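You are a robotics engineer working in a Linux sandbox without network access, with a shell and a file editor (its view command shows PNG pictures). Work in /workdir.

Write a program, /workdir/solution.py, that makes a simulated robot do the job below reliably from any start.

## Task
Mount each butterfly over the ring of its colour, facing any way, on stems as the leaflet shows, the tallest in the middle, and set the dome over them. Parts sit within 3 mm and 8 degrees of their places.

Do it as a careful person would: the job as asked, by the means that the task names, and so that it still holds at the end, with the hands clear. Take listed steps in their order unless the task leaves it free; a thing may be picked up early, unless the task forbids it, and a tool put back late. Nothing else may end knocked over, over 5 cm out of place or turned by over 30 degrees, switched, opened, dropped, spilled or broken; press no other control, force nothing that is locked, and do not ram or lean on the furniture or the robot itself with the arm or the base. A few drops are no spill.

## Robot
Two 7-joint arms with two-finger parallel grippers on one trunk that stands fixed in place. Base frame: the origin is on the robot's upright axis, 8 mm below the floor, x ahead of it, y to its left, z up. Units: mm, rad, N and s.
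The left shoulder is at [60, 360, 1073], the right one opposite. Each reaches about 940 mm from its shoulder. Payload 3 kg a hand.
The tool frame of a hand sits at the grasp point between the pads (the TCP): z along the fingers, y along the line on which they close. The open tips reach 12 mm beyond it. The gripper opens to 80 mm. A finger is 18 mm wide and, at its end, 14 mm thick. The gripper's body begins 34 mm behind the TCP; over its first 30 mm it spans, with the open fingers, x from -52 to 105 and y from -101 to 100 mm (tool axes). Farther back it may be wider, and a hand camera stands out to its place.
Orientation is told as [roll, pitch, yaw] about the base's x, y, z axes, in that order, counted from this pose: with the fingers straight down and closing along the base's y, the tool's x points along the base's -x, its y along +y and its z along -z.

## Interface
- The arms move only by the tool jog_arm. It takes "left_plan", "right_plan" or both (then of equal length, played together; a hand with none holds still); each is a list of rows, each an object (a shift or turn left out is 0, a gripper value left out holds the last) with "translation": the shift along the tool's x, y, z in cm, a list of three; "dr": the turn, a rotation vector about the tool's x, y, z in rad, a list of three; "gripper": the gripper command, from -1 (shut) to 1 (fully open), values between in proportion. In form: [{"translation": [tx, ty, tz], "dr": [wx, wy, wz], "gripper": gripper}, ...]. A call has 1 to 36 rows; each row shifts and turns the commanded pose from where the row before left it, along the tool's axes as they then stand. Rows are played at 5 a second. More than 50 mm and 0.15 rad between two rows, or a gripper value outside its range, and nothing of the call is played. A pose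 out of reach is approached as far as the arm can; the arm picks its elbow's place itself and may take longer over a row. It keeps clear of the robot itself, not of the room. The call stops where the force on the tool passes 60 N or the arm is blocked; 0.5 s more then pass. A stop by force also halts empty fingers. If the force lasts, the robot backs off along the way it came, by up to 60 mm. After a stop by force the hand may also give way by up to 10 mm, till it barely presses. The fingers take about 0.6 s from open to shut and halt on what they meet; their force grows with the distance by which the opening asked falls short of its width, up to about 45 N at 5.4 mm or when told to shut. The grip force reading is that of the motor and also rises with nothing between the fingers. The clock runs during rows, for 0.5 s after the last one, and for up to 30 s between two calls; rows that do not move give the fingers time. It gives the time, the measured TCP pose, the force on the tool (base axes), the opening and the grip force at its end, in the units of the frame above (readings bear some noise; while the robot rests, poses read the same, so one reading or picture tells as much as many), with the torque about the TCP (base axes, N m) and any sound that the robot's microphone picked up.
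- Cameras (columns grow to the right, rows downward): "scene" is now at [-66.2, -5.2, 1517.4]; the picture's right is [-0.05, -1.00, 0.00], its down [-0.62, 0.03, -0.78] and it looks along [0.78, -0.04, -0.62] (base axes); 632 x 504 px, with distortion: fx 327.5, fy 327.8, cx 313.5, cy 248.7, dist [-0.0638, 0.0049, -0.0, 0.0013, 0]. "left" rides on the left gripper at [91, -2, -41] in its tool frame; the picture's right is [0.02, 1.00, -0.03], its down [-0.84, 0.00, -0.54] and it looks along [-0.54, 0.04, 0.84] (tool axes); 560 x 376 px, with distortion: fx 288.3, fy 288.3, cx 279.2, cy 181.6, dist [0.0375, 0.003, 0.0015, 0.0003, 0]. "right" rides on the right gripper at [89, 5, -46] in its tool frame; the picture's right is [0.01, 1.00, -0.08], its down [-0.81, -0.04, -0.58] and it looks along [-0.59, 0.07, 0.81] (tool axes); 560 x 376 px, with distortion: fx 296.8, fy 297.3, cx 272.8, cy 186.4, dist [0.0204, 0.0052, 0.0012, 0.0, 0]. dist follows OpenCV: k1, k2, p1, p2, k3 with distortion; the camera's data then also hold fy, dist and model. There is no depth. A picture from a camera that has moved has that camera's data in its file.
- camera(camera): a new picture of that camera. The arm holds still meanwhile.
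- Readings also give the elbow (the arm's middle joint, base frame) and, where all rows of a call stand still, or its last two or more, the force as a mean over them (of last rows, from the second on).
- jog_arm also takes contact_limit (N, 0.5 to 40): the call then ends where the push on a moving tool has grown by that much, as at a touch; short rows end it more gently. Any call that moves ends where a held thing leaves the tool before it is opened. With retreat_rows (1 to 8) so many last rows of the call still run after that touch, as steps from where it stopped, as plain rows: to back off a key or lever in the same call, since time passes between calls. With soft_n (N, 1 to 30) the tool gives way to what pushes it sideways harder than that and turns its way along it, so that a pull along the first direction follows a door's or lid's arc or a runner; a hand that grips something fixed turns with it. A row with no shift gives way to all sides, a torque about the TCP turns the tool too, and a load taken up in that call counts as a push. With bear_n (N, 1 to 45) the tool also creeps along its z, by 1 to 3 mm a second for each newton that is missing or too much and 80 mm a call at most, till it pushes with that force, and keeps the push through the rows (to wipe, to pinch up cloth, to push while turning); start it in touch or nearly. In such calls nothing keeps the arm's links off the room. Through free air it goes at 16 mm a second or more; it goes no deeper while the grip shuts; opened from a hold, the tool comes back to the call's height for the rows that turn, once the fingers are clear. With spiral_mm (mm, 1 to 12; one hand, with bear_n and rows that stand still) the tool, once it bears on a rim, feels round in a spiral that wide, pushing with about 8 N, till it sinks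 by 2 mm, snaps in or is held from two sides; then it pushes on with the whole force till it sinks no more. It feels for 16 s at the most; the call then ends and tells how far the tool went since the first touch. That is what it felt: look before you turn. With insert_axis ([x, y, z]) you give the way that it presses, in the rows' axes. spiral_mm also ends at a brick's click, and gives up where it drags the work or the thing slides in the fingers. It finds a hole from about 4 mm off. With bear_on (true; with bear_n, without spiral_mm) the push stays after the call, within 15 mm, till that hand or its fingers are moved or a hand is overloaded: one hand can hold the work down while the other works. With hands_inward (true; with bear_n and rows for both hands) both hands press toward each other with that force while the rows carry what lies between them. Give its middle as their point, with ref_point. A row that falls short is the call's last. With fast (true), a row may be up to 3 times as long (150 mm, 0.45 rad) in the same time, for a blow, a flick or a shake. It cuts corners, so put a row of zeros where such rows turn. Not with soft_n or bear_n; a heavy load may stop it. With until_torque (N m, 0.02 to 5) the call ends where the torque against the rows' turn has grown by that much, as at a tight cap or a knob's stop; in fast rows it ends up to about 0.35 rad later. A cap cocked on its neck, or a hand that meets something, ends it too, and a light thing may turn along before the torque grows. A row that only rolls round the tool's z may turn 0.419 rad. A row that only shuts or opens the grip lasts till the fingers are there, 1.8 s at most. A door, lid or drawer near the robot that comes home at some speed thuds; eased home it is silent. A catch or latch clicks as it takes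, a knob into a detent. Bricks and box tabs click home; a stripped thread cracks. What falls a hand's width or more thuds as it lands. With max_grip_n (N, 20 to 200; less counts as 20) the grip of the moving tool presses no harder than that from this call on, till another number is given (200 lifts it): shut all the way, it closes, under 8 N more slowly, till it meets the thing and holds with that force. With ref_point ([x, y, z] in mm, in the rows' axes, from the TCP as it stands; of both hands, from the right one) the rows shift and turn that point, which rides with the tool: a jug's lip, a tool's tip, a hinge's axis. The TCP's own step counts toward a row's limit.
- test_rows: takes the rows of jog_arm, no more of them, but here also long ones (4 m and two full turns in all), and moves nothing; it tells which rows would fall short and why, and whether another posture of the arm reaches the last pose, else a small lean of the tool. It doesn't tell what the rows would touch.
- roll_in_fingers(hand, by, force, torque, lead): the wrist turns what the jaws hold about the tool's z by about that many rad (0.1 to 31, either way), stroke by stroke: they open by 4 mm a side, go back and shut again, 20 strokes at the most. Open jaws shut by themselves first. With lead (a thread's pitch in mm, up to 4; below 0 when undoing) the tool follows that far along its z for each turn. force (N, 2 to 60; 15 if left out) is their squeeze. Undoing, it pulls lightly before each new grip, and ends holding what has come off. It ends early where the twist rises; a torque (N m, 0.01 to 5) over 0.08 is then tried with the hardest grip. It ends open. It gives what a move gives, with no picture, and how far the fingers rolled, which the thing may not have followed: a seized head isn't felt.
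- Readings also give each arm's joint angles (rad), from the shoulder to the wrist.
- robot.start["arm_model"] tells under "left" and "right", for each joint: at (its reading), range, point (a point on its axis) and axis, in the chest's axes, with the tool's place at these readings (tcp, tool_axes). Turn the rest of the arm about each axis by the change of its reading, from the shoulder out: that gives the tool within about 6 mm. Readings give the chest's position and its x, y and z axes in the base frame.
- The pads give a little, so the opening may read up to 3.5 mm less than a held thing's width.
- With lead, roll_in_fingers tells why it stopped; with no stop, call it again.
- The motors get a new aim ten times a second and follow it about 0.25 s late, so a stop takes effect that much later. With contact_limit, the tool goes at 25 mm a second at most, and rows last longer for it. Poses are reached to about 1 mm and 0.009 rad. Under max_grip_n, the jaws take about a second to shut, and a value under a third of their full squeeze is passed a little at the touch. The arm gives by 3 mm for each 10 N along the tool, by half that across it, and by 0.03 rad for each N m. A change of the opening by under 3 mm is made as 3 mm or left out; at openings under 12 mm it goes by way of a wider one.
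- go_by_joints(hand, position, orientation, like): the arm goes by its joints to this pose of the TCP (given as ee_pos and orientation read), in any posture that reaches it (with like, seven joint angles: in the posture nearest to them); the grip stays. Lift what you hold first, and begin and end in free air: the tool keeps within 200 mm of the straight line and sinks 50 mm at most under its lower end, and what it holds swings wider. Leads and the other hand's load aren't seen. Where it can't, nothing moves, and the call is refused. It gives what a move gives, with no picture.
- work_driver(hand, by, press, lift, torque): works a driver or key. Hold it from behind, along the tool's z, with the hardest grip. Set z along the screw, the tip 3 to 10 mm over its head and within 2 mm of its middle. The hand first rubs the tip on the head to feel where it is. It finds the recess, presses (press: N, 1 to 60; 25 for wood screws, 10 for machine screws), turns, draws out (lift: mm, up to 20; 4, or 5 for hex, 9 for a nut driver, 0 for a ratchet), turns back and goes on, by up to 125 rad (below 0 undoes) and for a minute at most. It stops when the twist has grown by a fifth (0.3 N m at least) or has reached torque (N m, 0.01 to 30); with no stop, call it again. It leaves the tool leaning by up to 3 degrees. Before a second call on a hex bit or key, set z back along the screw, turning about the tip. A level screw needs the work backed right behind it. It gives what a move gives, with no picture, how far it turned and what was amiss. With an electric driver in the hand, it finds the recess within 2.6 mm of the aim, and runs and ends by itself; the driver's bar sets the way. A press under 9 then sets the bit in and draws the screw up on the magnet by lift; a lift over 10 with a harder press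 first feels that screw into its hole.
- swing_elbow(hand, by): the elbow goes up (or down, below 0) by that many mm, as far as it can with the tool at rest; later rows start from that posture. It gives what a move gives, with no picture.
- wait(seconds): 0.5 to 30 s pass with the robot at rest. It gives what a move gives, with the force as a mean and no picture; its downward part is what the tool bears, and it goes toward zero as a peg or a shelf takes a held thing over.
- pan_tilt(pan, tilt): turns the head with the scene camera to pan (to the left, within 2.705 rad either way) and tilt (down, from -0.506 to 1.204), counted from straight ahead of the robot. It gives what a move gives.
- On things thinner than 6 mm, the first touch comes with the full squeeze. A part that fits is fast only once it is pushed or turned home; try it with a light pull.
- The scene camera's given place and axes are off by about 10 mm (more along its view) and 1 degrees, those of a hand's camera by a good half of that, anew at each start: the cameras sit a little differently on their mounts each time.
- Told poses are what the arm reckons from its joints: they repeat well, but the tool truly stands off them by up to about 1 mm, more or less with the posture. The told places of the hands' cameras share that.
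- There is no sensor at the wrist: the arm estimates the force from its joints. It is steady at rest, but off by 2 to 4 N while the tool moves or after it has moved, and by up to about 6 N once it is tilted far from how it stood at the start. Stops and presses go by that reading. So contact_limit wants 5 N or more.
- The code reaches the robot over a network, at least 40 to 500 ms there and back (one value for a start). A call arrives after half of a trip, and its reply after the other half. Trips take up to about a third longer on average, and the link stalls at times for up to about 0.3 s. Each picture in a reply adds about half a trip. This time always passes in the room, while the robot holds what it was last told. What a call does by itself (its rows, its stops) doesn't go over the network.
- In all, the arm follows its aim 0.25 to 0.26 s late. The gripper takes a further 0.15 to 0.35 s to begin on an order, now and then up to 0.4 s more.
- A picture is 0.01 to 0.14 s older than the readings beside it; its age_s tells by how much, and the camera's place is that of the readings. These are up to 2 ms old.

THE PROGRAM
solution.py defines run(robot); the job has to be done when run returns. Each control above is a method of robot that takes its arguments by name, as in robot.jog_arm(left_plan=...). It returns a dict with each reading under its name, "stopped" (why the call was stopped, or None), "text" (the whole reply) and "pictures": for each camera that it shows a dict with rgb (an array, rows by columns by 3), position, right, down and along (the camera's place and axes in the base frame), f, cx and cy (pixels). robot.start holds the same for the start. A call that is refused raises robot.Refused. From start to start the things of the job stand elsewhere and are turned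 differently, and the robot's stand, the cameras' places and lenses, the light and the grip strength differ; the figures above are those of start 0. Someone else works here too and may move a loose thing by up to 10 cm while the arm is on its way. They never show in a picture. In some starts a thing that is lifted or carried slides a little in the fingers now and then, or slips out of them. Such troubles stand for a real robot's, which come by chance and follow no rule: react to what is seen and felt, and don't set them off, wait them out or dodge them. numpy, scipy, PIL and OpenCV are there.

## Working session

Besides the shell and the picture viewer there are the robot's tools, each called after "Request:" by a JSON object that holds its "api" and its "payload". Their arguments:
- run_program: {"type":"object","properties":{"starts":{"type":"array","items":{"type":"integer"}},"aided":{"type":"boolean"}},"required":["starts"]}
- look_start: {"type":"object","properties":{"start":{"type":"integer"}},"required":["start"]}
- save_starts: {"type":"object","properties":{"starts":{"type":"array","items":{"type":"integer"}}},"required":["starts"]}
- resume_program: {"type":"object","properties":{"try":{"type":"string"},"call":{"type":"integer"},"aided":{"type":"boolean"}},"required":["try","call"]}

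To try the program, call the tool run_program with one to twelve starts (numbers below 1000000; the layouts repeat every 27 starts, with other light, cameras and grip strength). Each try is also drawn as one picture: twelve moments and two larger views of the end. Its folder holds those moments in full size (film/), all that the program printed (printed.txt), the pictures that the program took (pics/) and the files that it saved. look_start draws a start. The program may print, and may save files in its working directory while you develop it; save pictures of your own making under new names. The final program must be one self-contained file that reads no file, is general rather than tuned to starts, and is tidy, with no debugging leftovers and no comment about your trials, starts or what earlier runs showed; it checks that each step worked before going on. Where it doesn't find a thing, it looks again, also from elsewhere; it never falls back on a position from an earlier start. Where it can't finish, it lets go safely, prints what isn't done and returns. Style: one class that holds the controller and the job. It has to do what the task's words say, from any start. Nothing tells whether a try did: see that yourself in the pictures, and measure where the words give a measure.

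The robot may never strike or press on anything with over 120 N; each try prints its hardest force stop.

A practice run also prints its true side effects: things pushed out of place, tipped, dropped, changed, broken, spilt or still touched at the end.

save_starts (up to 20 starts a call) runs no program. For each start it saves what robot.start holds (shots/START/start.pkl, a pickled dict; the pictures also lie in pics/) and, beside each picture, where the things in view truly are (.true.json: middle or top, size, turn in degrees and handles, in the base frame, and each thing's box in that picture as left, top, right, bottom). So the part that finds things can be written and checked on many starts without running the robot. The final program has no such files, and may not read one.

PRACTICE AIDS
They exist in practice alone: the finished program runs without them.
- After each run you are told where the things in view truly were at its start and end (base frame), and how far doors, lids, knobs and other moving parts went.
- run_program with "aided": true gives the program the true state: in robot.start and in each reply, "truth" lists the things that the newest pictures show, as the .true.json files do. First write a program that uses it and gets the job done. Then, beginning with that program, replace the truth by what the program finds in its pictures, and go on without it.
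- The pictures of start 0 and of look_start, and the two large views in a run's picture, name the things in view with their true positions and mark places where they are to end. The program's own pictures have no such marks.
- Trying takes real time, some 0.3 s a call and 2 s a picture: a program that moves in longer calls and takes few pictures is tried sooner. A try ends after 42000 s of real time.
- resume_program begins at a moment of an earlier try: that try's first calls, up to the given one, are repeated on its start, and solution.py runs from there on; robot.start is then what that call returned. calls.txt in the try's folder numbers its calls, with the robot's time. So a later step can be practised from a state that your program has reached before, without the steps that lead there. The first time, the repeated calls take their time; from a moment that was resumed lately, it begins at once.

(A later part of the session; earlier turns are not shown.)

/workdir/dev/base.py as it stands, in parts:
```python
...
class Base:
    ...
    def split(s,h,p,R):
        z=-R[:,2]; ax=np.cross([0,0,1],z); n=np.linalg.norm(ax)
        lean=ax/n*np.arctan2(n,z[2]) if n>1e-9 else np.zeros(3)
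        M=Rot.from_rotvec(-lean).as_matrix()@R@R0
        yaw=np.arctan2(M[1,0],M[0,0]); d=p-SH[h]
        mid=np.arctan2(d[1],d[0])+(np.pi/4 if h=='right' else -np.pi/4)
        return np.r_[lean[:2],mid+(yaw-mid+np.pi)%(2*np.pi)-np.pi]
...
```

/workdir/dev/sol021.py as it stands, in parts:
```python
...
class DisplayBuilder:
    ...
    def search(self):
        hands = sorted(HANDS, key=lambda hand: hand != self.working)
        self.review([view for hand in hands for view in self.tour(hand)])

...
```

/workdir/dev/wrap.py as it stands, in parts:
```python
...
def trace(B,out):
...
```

Request:
{"api": "run_program", "payload": {"starts": [212,213,214,215,216,217,218,219,220,221,222,223], "aided": true}}

```text
start 212: the program ran to its end; ended at 1201 s after 421 calls; force stops 0; side effects: none; picture: runs/034_start212/film.png
truly, at the start (base frame, mm): tall brass stem middle [815.0, -278.0, 866.0], turned 55.0 degrees; enamel butterfly middle [764.0, -152.0, 843.0], turned -87.0 degrees; medium brass stem middle [782.0, -353.0, 853.0], turned 92.0 degrees; enamel butterfly middle [739.0, -302.0, 843.0], turned -114.0 degrees; short brass stem middle [717.0, 157.0, 842.0], turned 64.0 degrees; enamel butterfly middle [662.0, -327.0, 843.0], turned -96.0 degrees; medium brass stem middle [829.0, -198.0, 855.0], turned -120.0 degrees; enamel butterfly middle [752.0, -227.0, 843.0], turned -90.0 degrees; short brass stem middle [914.0, -240.0, 819.0], turned -98.0 degrees; enamel butterfly middle [701.0, -103.0, 843.0], turned -109.0 degrees; medium brass stem middle [798.0, -247.0, 853.0], turned 53.0 degrees; enamel butterfly middle [675.0, -252.0, 843.0], turned -94.0 degrees; short brass stem middle [643.0, -128.0, 831.0], turned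 -35.0 degrees; enamel butterfly middle [688.0, -178.0, 843.0], turned -105.0 degrees; display dome middle [913.0, 313.0, 890.0], turned -24.0 degrees; butterfly plinth middle [791.0, 27.0, 835.0], turned -100.0 degrees
truly, at the end (base frame, mm): tall brass stem middle [790.0, 28.0, 874.0], turned 74.0 degrees; enamel butterfly middle [790.0, 27.0, 917.0], turned -130.0 degrees; medium brass stem middle [782.0, -20.0, 863.0], turned 112.0 degrees; enamel butterfly middle [783.0, -20.0, 895.0], turned -120.0 degrees; short brass stem middle [828.0, -3.0, 852.0], turned 44.0 degrees; enamel butterfly middle [828.0, -3.0, 873.0], turned 170.0 degrees; medium brass stem middle [836.0, 44.0, 863.0], turned -40.0 degrees; enamel butterfly middle [836.0, 44.0, 895.0], turned 10.0 degrees; enamel butterfly middle [799.0, 75.0, 873.0], turned -100.0 degrees; medium brass stem middle [754.0, 58.0, 863.0], turned 103.0 degrees; enamel butterfly middle [754.0, 58.0, 895.0], turned -150.0 degrees; enamel butterfly middle [745.0, 10.0, 873.0], turned -160.0 degrees; display dome middle [791.0, 26.0, 907.0], turned -24.0 degrees
truly, parts that move: curling wand switch turns from 0 (shut) to 50 (open) degrees: -0 at the start, -0 to -0 on the way, -0 at the end; roller drawer slides from 0 (shut) to 240 (open) mm: 0 at the start, 0 to 0 on the way, 0 at the end; wide middle drawer slides from 0 (shut) to 240 (open) mm: 0 at the start, 0 to 0 on the way, 0 at the end; hair dryer switch turns from 0 (shut) to 50 (open) degrees: -0 at the start, -0 to -0 on the way, -0 at the end
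Trouble: the fingers didn't close on the short part
Trouble: the short part isn't where it was seen
Trouble: the short part isn't where it was seen
Trouble: the short part isn't where it was seen
Trouble: the short part isn't where it was seen
Trouble: the short part isn't where it was seen
Trouble: the short stem of the orange ring isn't plainly seen in its place
The display is complete.
real 1800 calls 421

start 213: the program ran to its end; ended at 721 s after 325 calls; force stops 0; side effects: none; picture: runs/034_start213/film.png
truly, at the start (base frame, mm): tall brass stem middle [782.0, -68.0, 875.0], turned -166.0 degrees; enamel butterfly middle [647.0, 29.0, 850.0], turned -107.0 degrees; medium brass stem middle [738.0, -226.0, 861.0], turned 132.0 degrees; enamel butterfly middle [703.0, -99.0, 850.0], turned -83.0 degrees; short brass stem middle [745.0, -139.0, 850.0], turned -170.0 degrees; enamel butterfly middle [623.0, -127.0, 850.0], turned -92.0 degrees; medium brass stem middle [776.0, -109.0, 863.0], turned 39.0 degrees; enamel butterfly middle [635.0, -49.0, 850.0], turned -104.0 degrees; short brass stem middle [784.0, -302.0, 838.0], turned -132.0 degrees; enamel butterfly middle [690.0, -177.0, 850.0], turned -114.0 degrees; medium brass stem middle [609.0, -1.0, 861.0], turned -120.0 degrees; enamel butterfly middle [611.0, -205.0, 850.0], turned -96.0 degrees; short brass stem middle [771.0, -2.0, 850.0], turned -133.0 degrees; enamel butterfly middle [714.0, -21.0, 850.0], turned -86.0 degrees; display dome middle [795.0, 450.0, 903.0], turned -161.0 degrees; butterfly plinth middle [739.0, 167.0, 843.0], turned -99.0 degrees
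truly, at the end (base frame, mm): tall brass stem middle [739.0, 166.0, 883.0], turned -177.0 degrees; enamel butterfly middle [739.0, 166.0, 928.0], turned 0.0 degrees; medium brass stem middle [701.0, 198.0, 871.0], turned 110.0 degrees; enamel butterfly middle [732.0, 117.0, 904.0], turned -41.0 degrees; short brass stem middle [747.0, 217.0, 859.0], turned 99.0 degrees; enamel butterfly middle [779.0, 135.0, 881.0], turned -40.0 degrees; medium brass stem middle [732.0, 117.0, 871.0], turned 49.0 degrees; enamel butterfly middle [787.0, 185.0, 904.0], turned 20.0 degrees; short brass stem middle [693.0, 149.0, 859.0], turned -102.0 degrees; enamel butterfly middle [747.0, 217.0, 881.0], turned -100.0 degrees; medium brass stem middle [787.0, 185.0, 871.0], turned -1.0 degrees; enamel butterfly middle [701.0, 198.0, 904.0], turned -40.0 degrees; short brass stem middle [779.0, 135.0, 859.0], turned -103.0 degrees; enamel butterfly middle [694.0, 149.0, 881.0], turned 20.0 degrees; display dome middle [739.0, 167.0, 917.0], turned 171.0 degrees
truly, parts that move: curling wand switch turns from 0 (shut) to 50 (open) degrees: -0 at the start, -0 to -0 on the way, -0 at the end; roller drawer slides from 0 (shut) to 240 (open) mm: 42 at the start, 42 to 42 on the way, 42 at the end; wide middle drawer slides from 0 (shut) to 240 (open) mm: 0 at the start, 0 to 0 on the way, 0 at the end
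Trouble: the medium part left the fingers
Trouble: the dome part left the fingers
Trouble: the dome isn't plainly seen in its place
The display is complete.
real 1123 calls 325

start 214: the program ran to its end; ended at 524 s after 289 calls; force stops 0; side effects: none; picture: runs/034_start214/film.png
truly, at the start (base frame, mm): tall brass stem middle [759.0, -185.0, 881.0], turned 14.0 degrees; enamel butterfly middle [660.0, -51.0, 859.0], turned -111.0 degrees; medium brass stem middle [749.0, -314.0, 872.0], turned -103.0 degrees; enamel butterfly middle [644.0, -126.0, 859.0], turned -108.0 degrees; short brass stem middle [815.0, -213.0, 847.0], turned -126.0 degrees; enamel butterfly middle [689.0, -253.0, 859.0], turned -117.0 degrees; medium brass stem middle [785.0, -153.0, 872.0], turned 117.0 degrees; enamel butterfly middle [627.0, -201.0, 859.0], turned -96.0 degrees; short brass stem middle [794.0, -276.0, 847.0], turned 145.0 degrees; enamel butterfly middle [722.0, -104.0, 859.0], turned -91.0 degrees; medium brass stem middle [751.0, -65.0, 870.0], turned -74.0 degrees; enamel butterfly middle [611.0, -275.0, 859.0], turned -100.0 degrees; short brass stem middle [739.0, -244.0, 859.0], turned -152.0 degrees; enamel butterfly middle [706.0, -179.0, 859.0], turned -93.0 degrees; display dome middle [883.0, 355.0, 907.0], turned 62.0 degrees; butterfly plinth middle [757.0, 76.0, 852.0], turned -103.0 degrees
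truly, at the end (base frame, mm): tall brass stem middle [756.0, 75.0, 890.0], turned 34.0 degrees; enamel butterfly middle [757.0, 76.0, 934.0], turned -130.0 degrees; medium brass stem middle [747.0, 28.0, 879.0], turned -72.0 degrees; enamel butterfly middle [747.0, 29.0, 912.0], turned -40.0 degrees; short brass stem middle [793.0, 43.0, 868.0], turned -7.0 degrees; enamel butterfly middle [792.0, 43.0, 889.0], turned -110.0 degrees; enamel butterfly middle [803.0, 90.0, 912.0], turned -29.0 degrees; short brass stem middle [768.0, 122.0, 868.0], turned 116.0 degrees; enamel butterfly middle [768.0, 123.0, 889.0], turned -100.0 degrees; medium brass stem middle [803.0, 89.0, 879.0], turned -124.0 degrees; enamel butterfly middle [721.0, 109.0, 911.0], turned -160.0 degrees; enamel butterfly middle [711.0, 62.0, 889.0], turned -160.0 degrees; display dome middle [758.0, 75.0, 923.0], turned 41.0 degrees
truly, parts that move: curling wand switch turns from 0 (shut) to 50 (open) degrees: -0 at the start, -0 to -0 on the way, -0 at the end; wide middle drawer slides from 0 (shut) to 240 (open) mm: 44 at the start, 44 to 44 on the way, 44 at the end; roller drawer slides from 0 (shut) to 240 (open) mm: 35.6 at the start, 35.6 to 35.6 on the way, 35.6 at the end; hair dryer switch turns from 0 (shut) to 50 (open) degrees: -0 at the start, -0 to -0 on the way, -0 at the end
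The display is complete.
real 900 calls 289

start 215: the program ran to its end; ended at 3347 s after 964 calls; force stops 0; side effects: dome stem2 on the floor; picture: runs/034_start215/film.png
truly, at the start (base frame, mm): tall brass stem middle [775.0, -139.0, 881.0], turned 158.0 degrees; enamel butterfly middle [690.0, 58.0, 859.0], turned -67.0 degrees; medium brass stem middle [769.0, 37.0, 872.0], turned -86.0 degrees; enamel butterfly middle [625.0, 7.0, 859.0], turned -85.0 degrees; short brass stem middle [598.0, -32.0, 858.0], turned 26.0 degrees; enamel butterfly middle [704.0, -19.0, 859.0], turned -70.0 degrees; medium brass stem middle [776.0, -5.0, 872.0], turned 44.0 degrees; enamel butterfly middle [718.0, -96.0, 859.0], turned -94.0 degrees; short brass stem middle [826.0, -170.0, 847.0], turned 115.0 degrees; enamel butterfly middle [653.0, -147.0, 859.0], turned -77.0 degrees; medium brass stem middle [763.0, -44.0, 870.0], turned 44.0 degrees; enamel butterfly middle [639.0, -70.0, 859.0], turned -74.0 degrees; short brass stem middle [600.0, -127.0, 847.0], turned -46.0 degrees; enamel butterfly middle [611.0, 84.0, 859.0], turned -88.0 degrees; display dome middle [589.0, 502.0, 911.0], turned 170.0 degrees; butterfly plinth middle [652.0, 242.0, 851.0], turned -80.0 degrees
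truly, at the end (base frame, mm): tall brass stem middle [652.0, 242.0, 891.0], turned -143.0 degrees; enamel butterfly middle [652.0, 242.0, 935.0], turned 20.0 degrees; medium brass stem middle [690.0, 273.0, 879.0], turned -66.0 degrees; enamel butterfly middle [661.0, 192.0, 912.0], turned -20.0 degrees; short brass stem middle [354.0, 131.0, 14.0], turned 7.0 degrees; enamel butterfly middle [699.0, 225.0, 889.0], turned -20.0 degrees; medium brass stem middle [660.0, 192.0, 879.0], turned 83.0 degrees; enamel butterfly middle [690.0, 274.0, 912.0], turned 50.0 degrees; short brass stem middle [614.0, 209.0, 868.0], turned 144.0 degrees; enamel butterfly middle [652.0, -147.0, 859.0], turned -77.0 degrees; medium brass stem middle [605.0, 258.0, 879.0], turned 95.0 degrees; enamel butterfly middle [605.0, 257.0, 912.0], turned -30.0 degrees; short brass stem middle [699.0, 224.0, 868.0], turned 84.0 degrees; enamel butterfly middle [614.0, 209.0, 889.0], turned 40.0 degrees; display dome middle [589.0, 502.0, 911.0], turned 170.0 degrees
truly, parts that move: curling wand switch turns from 0 (shut) to 50 (open) degrees: -0 at the start, -0 to -0 on the way, -0 at the end; roller drawer slides from 0 (shut) to 240 (open) mm: 0 at the start, 0 to 0 on the way, 0 at the end; lavender oil bottle pump slides from 0 (shut) to 14 (open) mm: -0 at the start, -0 to -0 on the way, -0 at the end; wide middle drawer slides from 0 (shut) to 240 (open) mm: 0 at the start, 0 to 0 on the way, 0 at the end; hair dryer switch turns from 0 (shut) to 50 (open) degrees: -0 at the start, -0 to -0 on the way, -0 at the end
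Trouble: the short part left the fingers
Trouble: the short stem of the white ring can't be reached
Trouble: the short part isn't where it was seen
Trouble: the short stem of the white ring can't be reached
Trouble: the short stem of the white ring can't be reached
Trouble: the short stem of the white ring can't be reached
Trouble: the short stem of the white ring can't be reached
Trouble: the short stem of the white ring can't be reached
Trouble: the short stem of the white ring can't be reached
Trouble: the short part isn't where it was seen
Trouble: the short stem of the white ring can't be reached
Trouble: the short stem of the white ring can't be reached
Trouble: the short part isn't where it was seen
Trouble: the short part isn't where it was seen
Trouble: the short stem of the white ring can't be reached
Trouble: the short part isn't where it was seen
Trouble: the short stem of the white ring can't be reached
Trouble: the short stem of the white ring can't be reached
Trouble: the short stem of the white ring can't be reached
Trouble: the short stem of the white ring isn't found
Trouble: the short stem of the white ring can't be reached
Not done: short stem of the white ring, white butterfly, dome
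real 6435 calls 964

start 216: the program ran to its end; ended at 656 s after 341 calls; force stops 0; side effects: none; picture: runs/034_start216/film.png
truly, at the start (base frame, mm): tall brass stem middle [842.0, -231.0, 882.0], turned 95.0 degrees; enamel butterfly middle [770.0, -218.0, 859.0], turned -91.0 degrees; medium brass stem middle [808.0, -377.0, 869.0], turned 175.0 degrees; enamel butterfly middle [692.0, -242.0, 859.0], turned -94.0 degrees; short brass stem middle [672.0, -72.0, 847.0], turned 117.0 degrees; enamel butterfly middle [721.0, -90.0, 859.0], turned -105.0 degrees; medium brass stem middle [850.0, -190.0, 871.0], turned -5.0 degrees; enamel butterfly middle [755.0, -294.0, 859.0], turned -111.0 degrees; short brass stem middle [868.0, -367.0, 847.0], turned -119.0 degrees; enamel butterfly middle [785.0, -142.0, 859.0], turned -89.0 degrees; medium brass stem middle [785.0, -99.0, 869.0], turned -72.0 degrees; enamel butterfly middle [706.0, -165.0, 859.0], turned -107.0 degrees; short brass stem middle [834.0, -271.0, 860.0], turned -80.0 degrees; enamel butterfly middle [677.0, -318.0, 859.0], turned -97.0 degrees; display dome middle [830.0, 366.0, 907.0], turned 89.0 degrees
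truly, at the end (base frame, mm): tall brass stem middle [816.0, 42.0, 890.0], turned 93.0 degrees; enamel butterfly middle [817.0, 42.0, 934.0], turned -138.0 degrees; medium brass stem middle [808.0, -7.0, 879.0], turned -153.0 degrees; enamel butterfly middle [808.0, -7.0, 911.0], turned -128.0 degrees; short brass stem middle [854.0, 9.0, 867.0], turned 96.0 degrees; enamel butterfly middle [854.0, 9.0, 889.0], turned -118.0 degrees; medium brass stem middle [779.0, 73.0, 879.0], turned 75.0 degrees; enamel butterfly middle [863.0, 57.0, 911.0], turned -158.0 degrees; short brass stem middle [826.0, 89.0, 867.0], turned -30.0 degrees; enamel butterfly middle [826.0, 89.0, 889.0], turned 92.0 degrees; medium brass stem middle [863.0, 57.0, 879.0], turned -40.0 degrees; enamel butterfly middle [779.0, 73.0, 911.0], turned -148.0 degrees; enamel butterfly middle [770.0, 25.0, 889.0], turned -159.0 degrees; display dome middle [816.0, 41.0, 923.0], turned 44.0 degrees
truly, parts that move: curling wand switch turns from 0 (shut) to 50 (open) degrees: -0 at the start, -0 to -0 on the way, -0 at the end; roller drawer slides from 0 (shut) to 240 (open) mm: 0 at the start, 0 to 0 on the way, 0 at the end; wide middle drawer slides from 0 (shut) to 240 (open) mm: 37.7 at the start, 37.7 to 37.7 on the way, 37.7 at the end; hair dryer switch turns from 0 (shut) to 50 (open) degrees: -0 at the start, -0 to -0 on the way, -0 at the end
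Trouble: the dome part left the fingers
The display is complete.
real 1087 calls 341

start 217: the program ran to its end; ended at 813 s after 347 calls; force stops 0; side effects: none; picture: runs/034_start217/film.png
truly, at the start (base frame, mm): tall brass stem middle [785.0, 275.0, 874.0], turned -74.0 degrees; enamel butterfly middle [787.0, -42.0, 851.0], turned -87.0 degrees; medium brass stem middle [823.0, -261.0, 864.0], turned -100.0 degrees; enamel butterfly middle [772.0, -120.0, 851.0], turned -97.0 degrees; short brass stem middle [881.0, -226.0, 838.0], turned 46.0 degrees; enamel butterfly middle [676.0, -226.0, 851.0], turned -96.0 degrees; medium brass stem middle [855.0, -91.0, 864.0], turned -15.0 degrees; enamel butterfly middle [720.0, 12.0, 851.0], turned -114.0 degrees; short brass stem middle [750.0, -288.0, 838.0], turned 47.0 degrees; enamel butterfly middle [758.0, -200.0, 851.0], turned -115.0 degrees; medium brass stem middle [847.0, -133.0, 864.0], turned -38.0 degrees; enamel butterfly middle [690.0, -146.0, 851.0], turned -102.0 degrees; short brass stem middle [839.0, -176.0, 852.0], turned 59.0 degrees; enamel butterfly middle [705.0, -67.0, 851.0], turned -105.0 degrees; display dome middle [821.0, 466.0, 902.0], turned -112.0 degrees; butterfly plinth middle [817.0, 149.0, 843.0], turned -100.0 degrees
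truly, at the end (base frame, mm): tall brass stem middle [817.0, 150.0, 884.0], turned -84.0 degrees; enamel butterfly middle [817.0, 149.0, 930.0], turned -90.0 degrees; medium brass stem middle [808.0, 99.0, 872.0], turned -51.0 degrees; enamel butterfly middle [808.0, 99.0, 906.0], turned -131.0 degrees; short brass stem middle [857.0, 116.0, 860.0], turned 87.0 degrees; enamel butterfly middle [857.0, 116.0, 882.0], turned 170.0 degrees; medium brass stem middle [865.0, 166.0, 872.0], turned 15.0 degrees; enamel butterfly middle [865.0, 166.0, 906.0], turned 149.0 degrees; short brass stem middle [826.0, 200.0, 860.0], turned -83.0 degrees; enamel butterfly middle [826.0, 200.0, 882.0], turned 89.0 degrees; medium brass stem middle [778.0, 183.0, 872.0], turned 12.0 degrees; enamel butterfly middle [778.0, 183.0, 906.0], turned -40.0 degrees; short brass stem middle [768.0, 132.0, 860.0], turned 30.0 degrees; enamel butterfly middle [768.0, 132.0, 882.0], turned 20.0 degrees; display dome middle [818.0, 149.0, 919.0], turned -152.0 degrees
truly, parts that move: curling wand switch turns from 0 (shut) to 50 (open) degrees: -0 at the start, -0 to -0 on the way, -0 at the end; wide middle drawer slides from 0 (shut) to 240 (open) mm: 0 at the start, 0 to 0 on the way, 0 at the end; roller drawer slides from 0 (shut) to 240 (open) mm: 0 at the start, 0 to 0 on the way, 0 at the end
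The display is complete.
real 1233 calls 347

start 218: the program ran to its end; ended at 857 s after 366 calls; force stops 0; side effects: none; picture: runs/034_start218/film.png
truly, at the start (base frame, mm): tall brass stem middle [807.0, -211.0, 871.0], turned -104.0 degrees; enamel butterfly middle [653.0, -214.0, 846.0], turned -97.0 degrees; medium brass stem middle [762.0, -356.0, 857.0], turned 32.0 degrees; enamel butterfly middle [692.0, -61.0, 846.0], turned -112.0 degrees; short brass stem middle [796.0, -70.0, 846.0], turned 154.0 degrees; enamel butterfly middle [673.0, -137.0, 846.0], turned -113.0 degrees; medium brass stem middle [817.0, -170.0, 859.0], turned -179.0 degrees; enamel butterfly middle [634.0, -290.0, 846.0], turned -100.0 degrees; short brass stem middle [798.0, -116.0, 846.0], turned -117.0 degrees; enamel butterfly middle [735.0, -194.0, 846.0], turned -95.0 degrees; medium brass stem middle [796.0, -252.0, 859.0], turned 164.0 degrees; enamel butterfly middle [715.0, -270.0, 846.0], turned -119.0 degrees; short brass stem middle [810.0, -361.0, 834.0], turned 103.0 degrees; enamel butterfly middle [754.0, -118.0, 846.0], turned -91.0 degrees; display dome middle [794.0, 281.0, 899.0], turned -4.0 degrees; butterfly plinth middle [795.0, 66.0, 838.0], turned -104.0 degrees
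truly, at the end (base frame, mm): tall brass stem middle [795.0, 66.0, 878.0], turned -94.0 degrees; enamel butterfly middle [795.0, 66.0, 923.0], turned -39.0 degrees; medium brass stem middle [783.0, 18.0, 867.0], turned 52.0 degrees; enamel butterfly middle [783.0, 18.0, 900.0], turned -110.0 degrees; short brass stem middle [807.0, 115.0, 855.0], turned 94.0 degrees; enamel butterfly middle [832.0, 31.0, 877.0], turned -9.0 degrees; medium brass stem middle [843.0, 80.0, 867.0], turned -100.0 degrees; enamel butterfly middle [843.0, 80.0, 900.0], turned -160.0 degrees; enamel butterfly middle [807.0, 116.0, 877.0], turned 80.0 degrees; enamel butterfly middle [760.0, 101.0, 900.0], turned -150.0 degrees; enamel butterfly middle [747.0, 53.0, 877.0], turned -161.0 degrees; display dome middle [795.0, 66.0, 912.0], turned -15.0 degrees
truly, parts that move: curling wand switch turns from 0 (shut) to 50 (open) degrees: -0 at the start, -0 to -0 on the way, -0 at the end; roller drawer slides from 0 (shut) to 240 (open) mm: 0 at the start, 0 to 0 on the way, 0 at the end; wide middle drawer slides from 0 (shut) to 240 (open) mm: 0 at the start, 0 to 0 on the way, 0 at the end
Trouble: the short part left the fingers
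Trouble: the butterfly part left the fingers
The display is complete.
real 1405 calls 366

start 219: the program ran to its end; ended at 534 s after 267 calls; force stops 0; side effects: none; picture: runs/034_start219/film.png
truly, at the start (base frame, mm): tall brass stem middle [799.0, -265.0, 876.0], turned -97.0 degrees; enamel butterfly middle [653.0, -208.0, 851.0], turned -102.0 degrees; medium brass stem middle [784.0, -393.0, 864.0], turned 83.0 degrees; enamel butterfly middle [733.0, -177.0, 851.0], turned -84.0 degrees; short brass stem middle [640.0, 143.0, 838.0], turned 136.0 degrees; enamel butterfly middle [663.0, -128.0, 851.0], turned -105.0 degrees; medium brass stem middle [769.0, -157.0, 862.0], turned -179.0 degrees; enamel butterfly middle [634.0, -368.0, 851.0], turned -93.0 degrees; short brass stem middle [732.0, -401.0, 850.0], turned -6.0 degrees; enamel butterfly middle [714.0, -337.0, 851.0], turned -112.0 degrees; medium brass stem middle [794.0, -308.0, 864.0], turned -65.0 degrees; enamel butterfly middle [644.0, -288.0, 851.0], turned -84.0 degrees; short brass stem middle [781.0, -208.0, 850.0], turned -152.0 degrees; enamel butterfly middle [724.0, -257.0, 851.0], turned -87.0 degrees; display dome middle [756.0, 274.0, 905.0], turned -158.0 degrees; rose face cloth middle [679.0, -649.0, 822.0], its own corners [[773.0, -796.0, 822.0], [826.0, -563.0, 822.0], [591.0, -507.0, 822.0], [538.0, -740.0, 822.0]], 100% lying open
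truly, at the end (base frame, mm): tall brass stem middle [751.0, 15.0, 884.0], turned -76.0 degrees; enamel butterfly middle [751.0, 15.0, 929.0], turned 180.0 degrees; medium brass stem middle [798.0, 36.0, 872.0], turned 112.0 degrees; enamel butterfly middle [745.0, -35.0, 906.0], turned -110.0 degrees; enamel butterfly middle [792.0, -16.0, 882.0], turned -100.0 degrees; medium brass stem middle [745.0, -35.0, 872.0], turned -148.0 degrees; enamel butterfly middle [798.0, 36.0, 906.0], turned -140.0 degrees; enamel butterfly middle [757.0, 66.0, 882.0], turned 150.0 degrees; enamel butterfly middle [710.0, 45.0, 906.0], turned -160.0 degrees; enamel butterfly middle [705.0, -4.0, 882.0], turned -160.0 degrees; display dome middle [750.0, 16.0, 918.0], turned -178.0 degrees
truly, parts that move: curling wand switch turns from 0 (shut) to 50 (open) degrees: -0 at the start, -0 to -0 on the way, -0 at the end; roller drawer slides from 0 (shut) to 240 (open) mm: 0 at the start, 0 to 0 on the way, 0 at the end; wide middle drawer slides from 0 (shut) to 240 (open) mm: 0 at the start, 0 to 0 on the way, 0 at the end
The display is complete.
real 855 calls 267

start 220: the program ran to its end; ended at 488 s after 285 calls; force stops 0; side effects: none; picture: runs/034_start220/film.png
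truly, at the start (base frame, mm): tall brass stem middle [822.0, -240.0, 878.0], turned -104.0 degrees; enamel butterfly middle [674.0, -72.0, 853.0], turned -95.0 degrees; medium brass stem middle [823.0, -112.0, 866.0], turned 62.0 degrees; enamel butterfly middle [672.0, -231.0, 853.0], turned -95.0 degrees; short brass stem middle [623.0, -115.0, 841.0], turned -28.0 degrees; enamel butterfly middle [674.0, 8.0, 853.0], turned -98.0 degrees; medium brass stem middle [800.0, -69.0, 864.0], turned 107.0 degrees; enamel butterfly middle [748.0, -112.0, 853.0], turned -80.0 degrees; short brass stem middle [860.0, -140.0, 841.0], turned 36.0 degrees; enamel butterfly middle [673.0, -151.0, 853.0], turned -84.0 degrees; medium brass stem middle [822.0, -155.0, 866.0], turned -61.0 degrees; enamel butterfly middle [747.0, -192.0, 853.0], turned -105.0 degrees; short brass stem middle [625.0, 119.0, 841.0], turned 36.0 degrees; enamel butterfly middle [749.0, -33.0, 853.0], turned -77.0 degrees; display dome middle [717.0, 413.0, 906.0], turned 16.0 degrees; butterfly plinth middle [745.0, 157.0, 845.0], turned -90.0 degrees
truly, at the end (base frame, mm): tall brass stem middle [747.0, 157.0, 885.0], turned -43.0 degrees; enamel butterfly middle [747.0, 158.0, 931.0], turned -9.0 degrees; medium brass stem middle [703.0, 183.0, 874.0], turned 81.0 degrees; enamel butterfly middle [747.0, 108.0, 907.0], turned -160.0 degrees; enamel butterfly middle [790.0, 131.0, 884.0], turned -30.0 degrees; medium brass stem middle [791.0, 183.0, 874.0], turned 107.0 degrees; enamel butterfly middle [790.0, 182.0, 907.0], turned 10.0 degrees; short brass stem middle [703.0, 133.0, 862.0], turned 59.0 degrees; enamel butterfly middle [747.0, 208.0, 884.0], turned -30.0 degrees; medium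 brass stem middle [746.0, 108.0, 874.0], turned -71.0 degrees; enamel butterfly middle [703.0, 183.0, 907.0], turned -130.0 degrees; enamel butterfly middle [703.0, 132.0, 884.0], turned 30.0 degrees; display dome middle [747.0, 157.0, 920.0], turned -4.0 degrees
truly, parts that move: wide middle drawer slides from 0 (shut) to 240 (open) mm: 0 at the start, 0 to 0 on the way, 0 at the end; curling wand switch turns from 0 (shut) to 50 (open) degrees: -0 at the start, -0 to -0 on the way, -0 at the end; roller drawer slides from 0 (shut) to 240 (open) mm: 0 at the start, 0 to 0 on the way, 0 at the end
The display is complete.
real 813 calls 285

start 221: the program ran to its end; ended at 619 s after 320 calls; force stops 0; side effects: none; picture: runs/034_start221/film.png
truly, at the start (base frame, mm): tall brass stem middle [823.0, -185.0, 871.0], turned -75.0 degrees; enamel butterfly middle [742.0, -213.0, 847.0], turned -92.0 degrees; medium brass stem middle [771.0, -347.0, 857.0], turned -82.0 degrees; enamel butterfly middle [662.0, -236.0, 847.0], turned -95.0 degrees; short brass stem middle [852.0, -191.0, 846.0], turned 113.0 degrees; enamel butterfly middle [646.0, -313.0, 847.0], turned -98.0 degrees; medium brass stem middle [815.0, -226.0, 859.0], turned -41.0 degrees; enamel butterfly middle [758.0, -136.0, 847.0], turned -89.0 degrees; short brass stem middle [758.0, -402.0, 834.0], turned -50.0 degrees; enamel butterfly middle [678.0, -159.0, 847.0], turned -108.0 degrees; medium brass stem middle [806.0, -268.0, 859.0], turned 123.0 degrees; enamel butterfly middle [726.0, -290.0, 847.0], turned -117.0 degrees; short brass stem middle [845.0, -274.0, 834.0], turned -123.0 degrees; enamel butterfly middle [693.0, -82.0, 847.0], turned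 -110.0 degrees; display dome middle [881.0, 344.0, 899.0], turned 24.0 degrees; rose face cloth middle [664.0, -604.0, 818.0], its own corners [[745.0, -759.0, 819.0], [818.0, -531.0, 819.0], [588.0, -456.0, 819.0], [515.0, -684.0, 819.0]], 100% lying open
truly, at the end (base frame, mm): tall brass stem middle [790.0, 49.0, 878.0], turned -65.0 degrees; enamel butterfly middle [791.0, 49.0, 923.0], turned -120.0 degrees; medium brass stem middle [780.0, 1.0, 867.0], turned -53.0 degrees; enamel butterfly middle [780.0, 0.0, 900.0], turned -140.0 degrees; short brass stem middle [828.0, 16.0, 855.0], turned 174.0 degrees; enamel butterfly middle [829.0, 16.0, 877.0], turned 170.0 degrees; medium brass stem middle [753.0, 82.0, 867.0], turned -41.0 degrees; enamel butterfly middle [838.0, 65.0, 900.0], turned 19.0 degrees; short brass stem middle [744.0, 34.0, 855.0], turned -20.0 degrees; enamel butterfly middle [800.0, 97.0, 877.0], turned -100.0 degrees; medium brass stem middle [838.0, 65.0, 867.0], turned 53.0 degrees; enamel butterfly middle [753.0, 83.0, 900.0], turned 180.0 degrees; enamel butterfly middle [744.0, 34.0, 877.0], turned 20.0 degrees; display dome middle [791.0, 49.0, 913.0], turned 4.0 degrees
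truly, parts that move: curling wand switch turns from 0 (shut) to 50 (open) degrees: -0 at the start, -0 to -0 on the way, -0 at the end; roller drawer slides from 0 (shut) to 240 (open) mm: 0 at the start, 0 to 0 on the way, 0 at the end
Trouble: the fingers can't get down to the short part
The display is complete.
real 1039 calls 320

start 222: the program ran to its end; ended at 498 s after 271 calls; force stops 0; side effects: none; picture: runs/034_start222/film.png
truly, at the start (base frame, mm): tall brass stem middle [730.0, -88.0, 864.0], turned -40.0 degrees; enamel butterfly middle [683.0, -134.0, 842.0], turned -84.0 degrees; medium brass stem middle [735.0, 12.0, 853.0], turned 63.0 degrees; enamel butterfly middle [679.0, -209.0, 842.0], turned -108.0 degrees; short brass stem middle [727.0, -263.0, 841.0], turned 66.0 degrees; enamel butterfly middle [605.0, -243.0, 842.0], turned -85.0 degrees; medium brass stem middle [737.0, -125.0, 853.0], turned 7.0 degrees; enamel butterfly middle [610.0, -167.0, 842.0], turned -87.0 degrees; short brass stem middle [797.0, -205.0, 830.0], turned -22.0 degrees; enamel butterfly middle [688.0, -58.0, 842.0], turned -82.0 degrees; medium brass stem middle [730.0, -158.0, 853.0], turned 22.0 degrees; enamel butterfly middle [619.0, -15.0, 842.0], turned -103.0 degrees; short brass stem middle [773.0, -338.0, 830.0], turned -167.0 degrees; enamel butterfly middle [614.0, -91.0, 842.0], turned -99.0 degrees; display dome middle [741.0, 396.0, 893.0], turned -166.0 degrees; butterfly plinth middle [694.0, 123.0, 834.0], turned -94.0 degrees
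truly, at the end (base frame, mm): tall brass stem middle [694.0, 123.0, 873.0], turned -20.0 degrees; enamel butterfly middle [694.0, 124.0, 916.0], turned -19.0 degrees; medium brass stem middle [737.0, 145.0, 862.0], turned 73.0 degrees; enamel butterfly middle [692.0, 76.0, 894.0], turned -140.0 degrees; short brass stem middle [651.0, 102.0, 851.0], turned 56.0 degrees; enamel butterfly middle [735.0, 98.0, 872.0], turned -100.0 degrees; medium brass stem middle [691.0, 76.0, 862.0], turned -25.0 degrees; enamel butterfly middle [737.0, 144.0, 894.0], turned -20.0 degrees; short brass stem middle [698.0, 172.0, 851.0], turned 28.0 degrees; enamel butterfly middle [698.0, 172.0, 872.0], turned 90.0 degrees; medium brass stem middle [654.0, 150.0, 862.0], turned 29.0 degrees; enamel butterfly middle [655.0, 151.0, 894.0], turned 160.0 degrees; enamel butterfly middle [652.0, 103.0, 872.0], turned 30.0 degrees; display dome middle [693.0, 123.0, 906.0], turned 173.0 degrees
truly, parts that move: curling wand switch turns from 0 (shut) to 50 (open) degrees: -0 at the start, -0 to -0 on the way, -0 at the end; roller drawer slides from 0 (shut) to 240 (open) mm: 0 at the start, 0 to 0 on the way, 0 at the end
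The display is complete.
real 833 calls 271

start 223: the program ran to its end; ended at 487 s after 267 calls; force stops 0; side effects: none; picture: runs/034_start223/film.png
truly, at the start (base frame, mm): tall brass stem middle [788.0, 139.0, 865.0], turned -128.0 degrees; enamel butterfly middle [647.0, 200.0, 844.0], turned -82.0 degrees; medium brass stem middle [788.0, 328.0, 854.0], turned -164.0 degrees; enamel butterfly middle [709.0, 252.0, 844.0], turned -64.0 degrees; short brass stem middle [852.0, 13.0, 832.0], turned 35.0 degrees; enamel butterfly middle [631.0, 274.0, 844.0], turned -85.0 degrees; medium brass stem middle [796.0, 194.0, 856.0], turned 138.0 degrees; enamel butterfly middle [726.0, 178.0, 844.0], turned -67.0 degrees; short brass stem middle [822.0, 74.0, 845.0], turned 162.0 degrees; enamel butterfly middle [664.0, 125.0, 844.0], turned -71.0 degrees; medium brass stem middle [762.0, 223.0, 854.0], turned -161.0 degrees; enamel butterfly middle [681.0, 51.0, 844.0], turned -74.0 degrees; short brass stem middle [547.0, 414.0, 832.0], turned 172.0 degrees; enamel butterfly middle [742.0, 103.0, 844.0], turned -91.0 degrees; display dome middle [595.0, 704.0, 895.0], turned 135.0 degrees; butterfly plinth middle [665.0, 430.0, 836.0], turned -77.0 degrees
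truly, at the end (base frame, mm): tall brass stem middle [665.0, 429.0, 875.0], turned -97.0 degrees; enamel butterfly middle [665.0, 430.0, 918.0], turned 20.0 degrees; medium brass stem middle [676.0, 383.0, 864.0], turned -166.0 degrees; enamel butterfly middle [676.0, 383.0, 896.0], turned -20.0 degrees; enamel butterfly middle [712.0, 415.0, 874.0], turned -20.0 degrees; medium brass stem middle [619.0, 445.0, 864.0], turned 108.0 degrees; enamel butterfly middle [701.0, 463.0, 896.0], turned 40.0 degrees; short brass stem middle [655.0, 478.0, 852.0], turned 111.0 degrees; enamel butterfly middle [656.0, 478.0, 874.0], turned 100.0 degrees; medium brass stem middle [701.0, 462.0, 864.0], turned -140.0 degrees; enamel butterfly middle [619.0, 445.0, 896.0], turned -11.0 degrees; enamel butterfly middle [630.0, 397.0, 874.0], turned 40.0 degrees; display dome middle [664.0, 430.0, 908.0], turned 114.0 degrees
truly, parts that move: curling wand switch turns from 0 (shut) to 50 (open) degrees: -0 at the start, -0 to -0 on the way, -0 at the end; roller drawer slides from 0 (shut) to 240 (open) mm: 0 at the start, 0 to 0 on the way, 0 at the end; hair dryer switch turns from 0 (shut) to 50 (open) degrees: -0 at the start, -0 to -0 on the way, -0 at the end; wide middle drawer slides from 0 (shut) to 240 (open) mm: 0 at the start, 0 to 0 on the way, 0 at the end
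Trouble: the short stem of the orange ring isn't plainly seen in its place
The display is complete.
real 808 calls 267
```

```bash
cd /workdir; for r in 213 215 216 218; do echo == $r; grep -v "fit \|slide" runs/034_start$r/trace.txt | grep -B4 -A4 "left the tool" | grep -v '!! go' | sed 's/stopped in //; s/the held thing left the tool; the commanded/LEFT/' | cut -c1-170; done; grep -l "dome part left" runs/*/printed.txt; grep -c "TAKE dome" runs/0[1-3]*/trace.txt | grep -v ":0" | wc -l
```

```text
== 213
[28 65] detect 3 short 11 (28,) t[78, -223, -8]:261 m[59, -385, -10]:190 m[-102, -183, -10]:165 m[78, -265, -8]:181 s[53, -298, -10]:142 s[115, -452, -21]:140 s[58, -160,
[28 65] survey [] [738.9 167.1 854.1] 1.01 missing [] obgywrp
[28 65] TAKE medium  left  cost 0.5 [(0, -100), (0, -10)] [-101.6 -183.2   -9.7]
[36 104]   held w 11.6
[37 106]   play left [ 139.7 -210.9  -19.8    0.4   -0.2   88.9] row 4 (left hand): LEFT p 0.0 [0.9, 0.2, 0.6] [ 0.3  0.5  0.4  1.8 -0.2  1.  -1. ]
[37 106]   FORGET medium [-101.2 -182.7   -9.7]
[45 124] detect 1 medium 4 (60,) m[-101, -183, -10]:173
[45 124] TAKE medium  left  cost 0.3 [(0, -110), (0, -10)] [-100.6 -182.6   -9.7]
--
[276 622]   lower [-0.2 -0.3  1. ] [1.7, -2.1, 0.5]
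[280 628]   DONE blue butterfly
[284 636] TAKE dome  left  cost 0.0 [(0, 10), (0, -20)] [ 12.3 285.9 -21.1]
[290 649]   held w 24.4
[291 650]   play left [ 44.3 285.4  13.9   0.1   0.  -30. ] row 3 (left hand): LEFT p 0.0 [1.3, -0.3, -0.1] [-0.1  0.7 -0.1  1.   0.   1.4  0. ]
[291 650]   FORGET dome [ 12.5 285.6 -22.2]
[299 666] detect 1 dome 4 (60,) d[14, 287, -22]:337
[303 676] TAKE dome  left  cost 0.0 [(0, 10), (0, -20)] [ 14.  287.4 -21.9]
== 215
[105 209]   lower [ 0.1 -0.6  0.4] [1.3, -0.5, 0.6]
[109 213]   DONE short stem of the yellow ring
[109 213] TAKE short  left  cost 1.4 [(25, -130), (25, 90)] [-102.4 -259.8   -9.7]
[115 225]   held w 10.5
[116 230]   play left [136.2  19.8  19.6  -8.4 -18.8  89.4] row 24 (left hand): LEFT  0.0 [-0.4, -1.0, -1.0] [0.2 0.2 0.1 2.1 0.1 0.7 0.3]
[116 230]   FORGET short [-102.5 -260.2   -9.7]
[124 244] detect 1 short 4 (60,) 
[146 306] detect 1 short 14 (28,) s[211, -560, -24]L:83
== 216
[294 563]   lower [ 0.1 -0.1  1.5] [0.7, 0.9, 2.0]
[298 568]   DONE blue butterfly
[304 585] TAKE dome  left  cost 0.4 [(-14, 21), (-15, -20)] [-46.1 319.2 -24.3]
[310 596]   held w 23.9
[311 598]   play left [100.6 300.6   1.5  -4.6  -1.2 -38.7] row 4 (left hand): LEFT p 0.0 [0.5, -1.0, 1.7] [-0.1  0.6  0.1  1.3 -0.   1.   0.4]
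[311 598]   FORGET dome [-47.5 317.7 -25.3]
[319 612] detect 1 dome 4 (60,) d[-52, 324, -25]:374
[323 623] TAKE dome  left  cost 0.4 [(-14, 21), (-15, -20)] [-51.9 323.8 -24.7]
== 218
[137 299]   DONE short stem of the white ring
[137 299] planned 15
[137 299] TAKE short  right RELAY cost 7.0 [(0, 10), (0, 20)] [  47.6 -174.9   -9.7]
[145 326]   held w 10.8
[146 328]   play right [-11.2 -31.3 -42.2  -0.1   0.3   4.4] row 5 (right hand): LEFT  0.0 [-1.0, 1.7, 1.1] [ 0.3  0.9  0.1  1.1 -0.1  1.2  0.1]
[146 328]   FORGET short [  48.4 -174.9   -9.7]
[154 344] detect 1 short 4 (60,) s[48, -176, -10]:103
[154 344] TAKE short  right RELAY cost 7.0 [(0, 10), (0, 20)] [  47.7 -176.    -9.7]
--
[244 577]   lower [-0.3  0.4  0.8] [0.1, 0.3, 0.9]
[248 582]   DONE white butterfly
[248 582] TAKE butterfly red right  cost 2.2 [(-15, 68), (-15, 50)] [ -68.9 -148.2  -14.2]
[256 600]   held w 32.0
[257 603]   play right [ 6.7  1.1 -1.5 -0.3 -0.1 -0.8] row 6 (right hand): LEFT  14.0 [1.0, -1.2, 0.7] [ 0.3  0.8  0.2  1.2 -0.   0.9 -0.4]
[257 603]   FORGET butterfly [ -68.1 -147.7  -13.7]
[267 625] detect 1 butterfly 4 (60,) b[-33, -98, -22]:195
[267 625] TAKE butterfly red right RELAY cost 0.6 [(-11, 58), (-10, 40)] [-32.6 -98.1 -22.4]
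runs/032_start203/printed.txt
runs/034_start213/printed.txt
runs/034_start216/printed.txt
49
```

```bash
cd /workdir/dev; cat > t59.py <<'E'
import glob,re
for f in sorted(glob.glob('/workdir/runs/*/trace.txt')):
    T=open(f).read().split('\n'); last=''; th=0
    for l in T:
        if 'TAKE' in l: last=l
        if 'held w' in l: th=int(l.split()[1][:-1]); n=int(l.split()[0][1:]); w=l.split()[-1]
        if 'play' in l and 'left the tool' in l:
            print(f.split('/')[3],re.search(r'row \d+',l).group(),'call+',int(l.split()[0][1:])-n,'dt',int(l.split()[1][:-1])-th,'w',w,last.split('TAKE')[1][:75])
E
python t59.py; grep -h "TAKE short" ../runs/0[123][0-9]*/trace.txt | python -c "
import sys,re
L=[eval(re.search(r'\[\(.*\)\]',l).group()) for l in sys.stdin if '[(' in l]
print(len(L),[x for x in L if abs(x[0][1]-x[1][1])>170])"
```

```text
017_start118 row 4 call+ 1 dt 1 w 11.0  medium  left  cost 1.2 [(-25, -20), (-25, -50)] [  78.1 -390.3   -7.8]
017_start125 row 3 call+ 1 dt 2 w 11.6  tall  right  cost 0.0 [(0, 0), (0, 20)] [  78.5 -307.    -7.8]
017_start125 row 8 call+ 1 dt 3 w 32.0  butterfly blue right  cost 1.0 [(0, 62), (0, -20)] [   4.6 -344.3  -13.9]
019_start129 row 6 call+ 1 dt 2 w 10.4  short  right  cost 1.8 [(5, 20), (5, 70)] [ 114.3 -309.7  -20.9]
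023_start163 row 4 call+ 1 dt 1 w 11.4  medium  right  cost 1.6 [(-25, 40), (-25, 30)] [  78.5 -391.    -7.8]
023_start169 row 2 call+ 1 dt 1 w 9.8  medium  left  cost 7.1 [(45, 134), (-45, -50)] [-13.1 -51.4   5.7]
024_start172 row 11 call+ 1 dt 3 w 33.0  butterfly red left RELAY cost 2.9 [(-15, -81), (42, -39)] [ -68.9 -226.4  
026_start164 row 5 call+ 1 dt 1 w 10.2  short  left RELAY cost 19.3 [(-15, -39), (-15, -39)] [  25.6 -142.   -16. 
026_start172 row 19 call+ 1 dt 4 w 11.2  short  left  cost 1.0 [(25, -130), (25, -20)] [-116.4 -228.8  -20.8]
026_start172 row 10 call+ 1 dt 3 w 10.9  short  left  cost 1.0 [(-15, 20), (-15, -80)] [  52.6 -250.    -9.7]
026_start178 row 10 call+ 1 dt 2 w 11.6  medium  right  cost 0.5 [(-15, -30), (-15, 30)] [  58.5 -241.2   -9.7]
029_start183 row 3 call+ 1 dt 2 w 11.3  medium  right  cost 0.1 [(-5, 30), (-5, 40)] [  78.4 -306.4   -7.8]
030_start190 row 4 call+ 1 dt 2 w 11.7  medium  left  cost 1.0 [(-15, 0), (-15, 20)] [  -8.8 -129.3   -9.7]
031_start194 row 12 call+ 1 dt 4 w 11.1  medium  right  cost 0.2 [(-10, 0), (-10, 30)] [  59.7 -391.5   -9.7]
031_start194 row 3 call+ 1 dt 2 w 11.4  medium  right  cost 0.6 [(-15, 30), (-15, 30)] [  78.6 -264.8   -7.8]
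031_start194 row 4 call+ 1 dt 2 w 32.1  butterfly orange right  cost 1.6 [(-10, 87), (-10, 20)] [ -64.5 -134.5  -2
031_start194 row 4 call+ 1 dt 2 w 32.1  butterfly orange right  cost 1.8 [(-10, 87), (-10, 20)] [ -63.7 -134.8  -2
031_start196 row 6 call+ 1 dt 2 w 9.9  short  left  cost 2.4 [(-25, -10), (-25, 50)] [  95.1 -459.   -21. ]
031_start196 row 6 call+ 1 dt 2 w 30.9  butterfly green left  cost 1.5 [(0, -67), (0, 40)] [   4.6 -265.9  -14.2]
031_start198 row 26 call+ 1 dt 6 w 10.7  short  left  cost 4.1 [(35, -190), (35, 60)] [  53.6 -305.4   -9.7]
031_start198 row 3 call+ 1 dt 1 w 11.8  tall  left RELAY cost 0.0 [(0, -20), (0, 0)] [ 0.  0. -0.]
031_start198 row 4 call+ 1 dt 1 w 32.6  butterfly orange left RELAY cost 3.4 [(45, -90), (-38, 0)] [ -72.9 -100.3 
034_start213 row 4 call+ 1 dt 2 w 11.6  medium  left  cost 0.5 [(0, -100), (0, -10)] [-101.6 -183.2   -9.7]
034_start213 row 3 call+ 1 dt 1 w 24.4  dome  left  cost 0.0 [(0, 10), (0, -20)] [ 12.3 285.9 -21.1]
034_start215 row 24 call+ 1 dt 5 w 10.5  short  left  cost 1.4 [(25, -130), (25, 90)] [-102.4 -259.8   -9.7]
034_start216 row 4 call+ 1 dt 2 w 23.9  dome  left  cost 0.4 [(-14, 21), (-15, -20)] [-46.1 319.2 -24.3]
034_start218 row 5 call+ 1 dt 2 w 10.8  short  right RELAY cost 7.0 [(0, 10), (0, 20)] [  47.6 -174.9   -9.7]
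034_start218 row 6 call+ 1 dt 3 w 32.0  butterfly red right  cost 2.2 [(-15, 68), (-15, 50)] [ -68.9 -148.2  -14.2
352 [[(30, -200), (30, 80)], [(-25, -15), (65, 180)], [(20, -210), (20, 80)], [(25, -170), (25, 80)], [(30, -160), (30, 70)], [(25, -190), (25, 70)], [(10, -100), (10, 100)], [(30, -200), (30, 80)], [(50, 178), (-40, 0)], [(55, 160), (-35, -20)], [(55, 162), (-35, -20)], [(20, 88), (20, -171)], [(-25, 42), (65, -230)], [(25, -140), (25, 80)], [(25, -190), (25, 70)], [(40, 150), (40, -90)], [(35, 130), (35, -90)], [(25, 168), (25, -90)], [(-25, -60), (65, -240)], [(25, -199), (25, 41)], [(-25, 41), (65, -130)], [(35, -190), (35, 60)], [(42, -187), (-15, 0)], [(25, -190), (25, 80)], [(40, 150), (40, -90)], [(25, -130), (25, 90)], [(40, 183), (40, -70)], [(40, 178), (40, -70)], [(40, 192), (40, -70)], [(25, -90), (25, 90)], [(20, -220), (20, 80)]]
```

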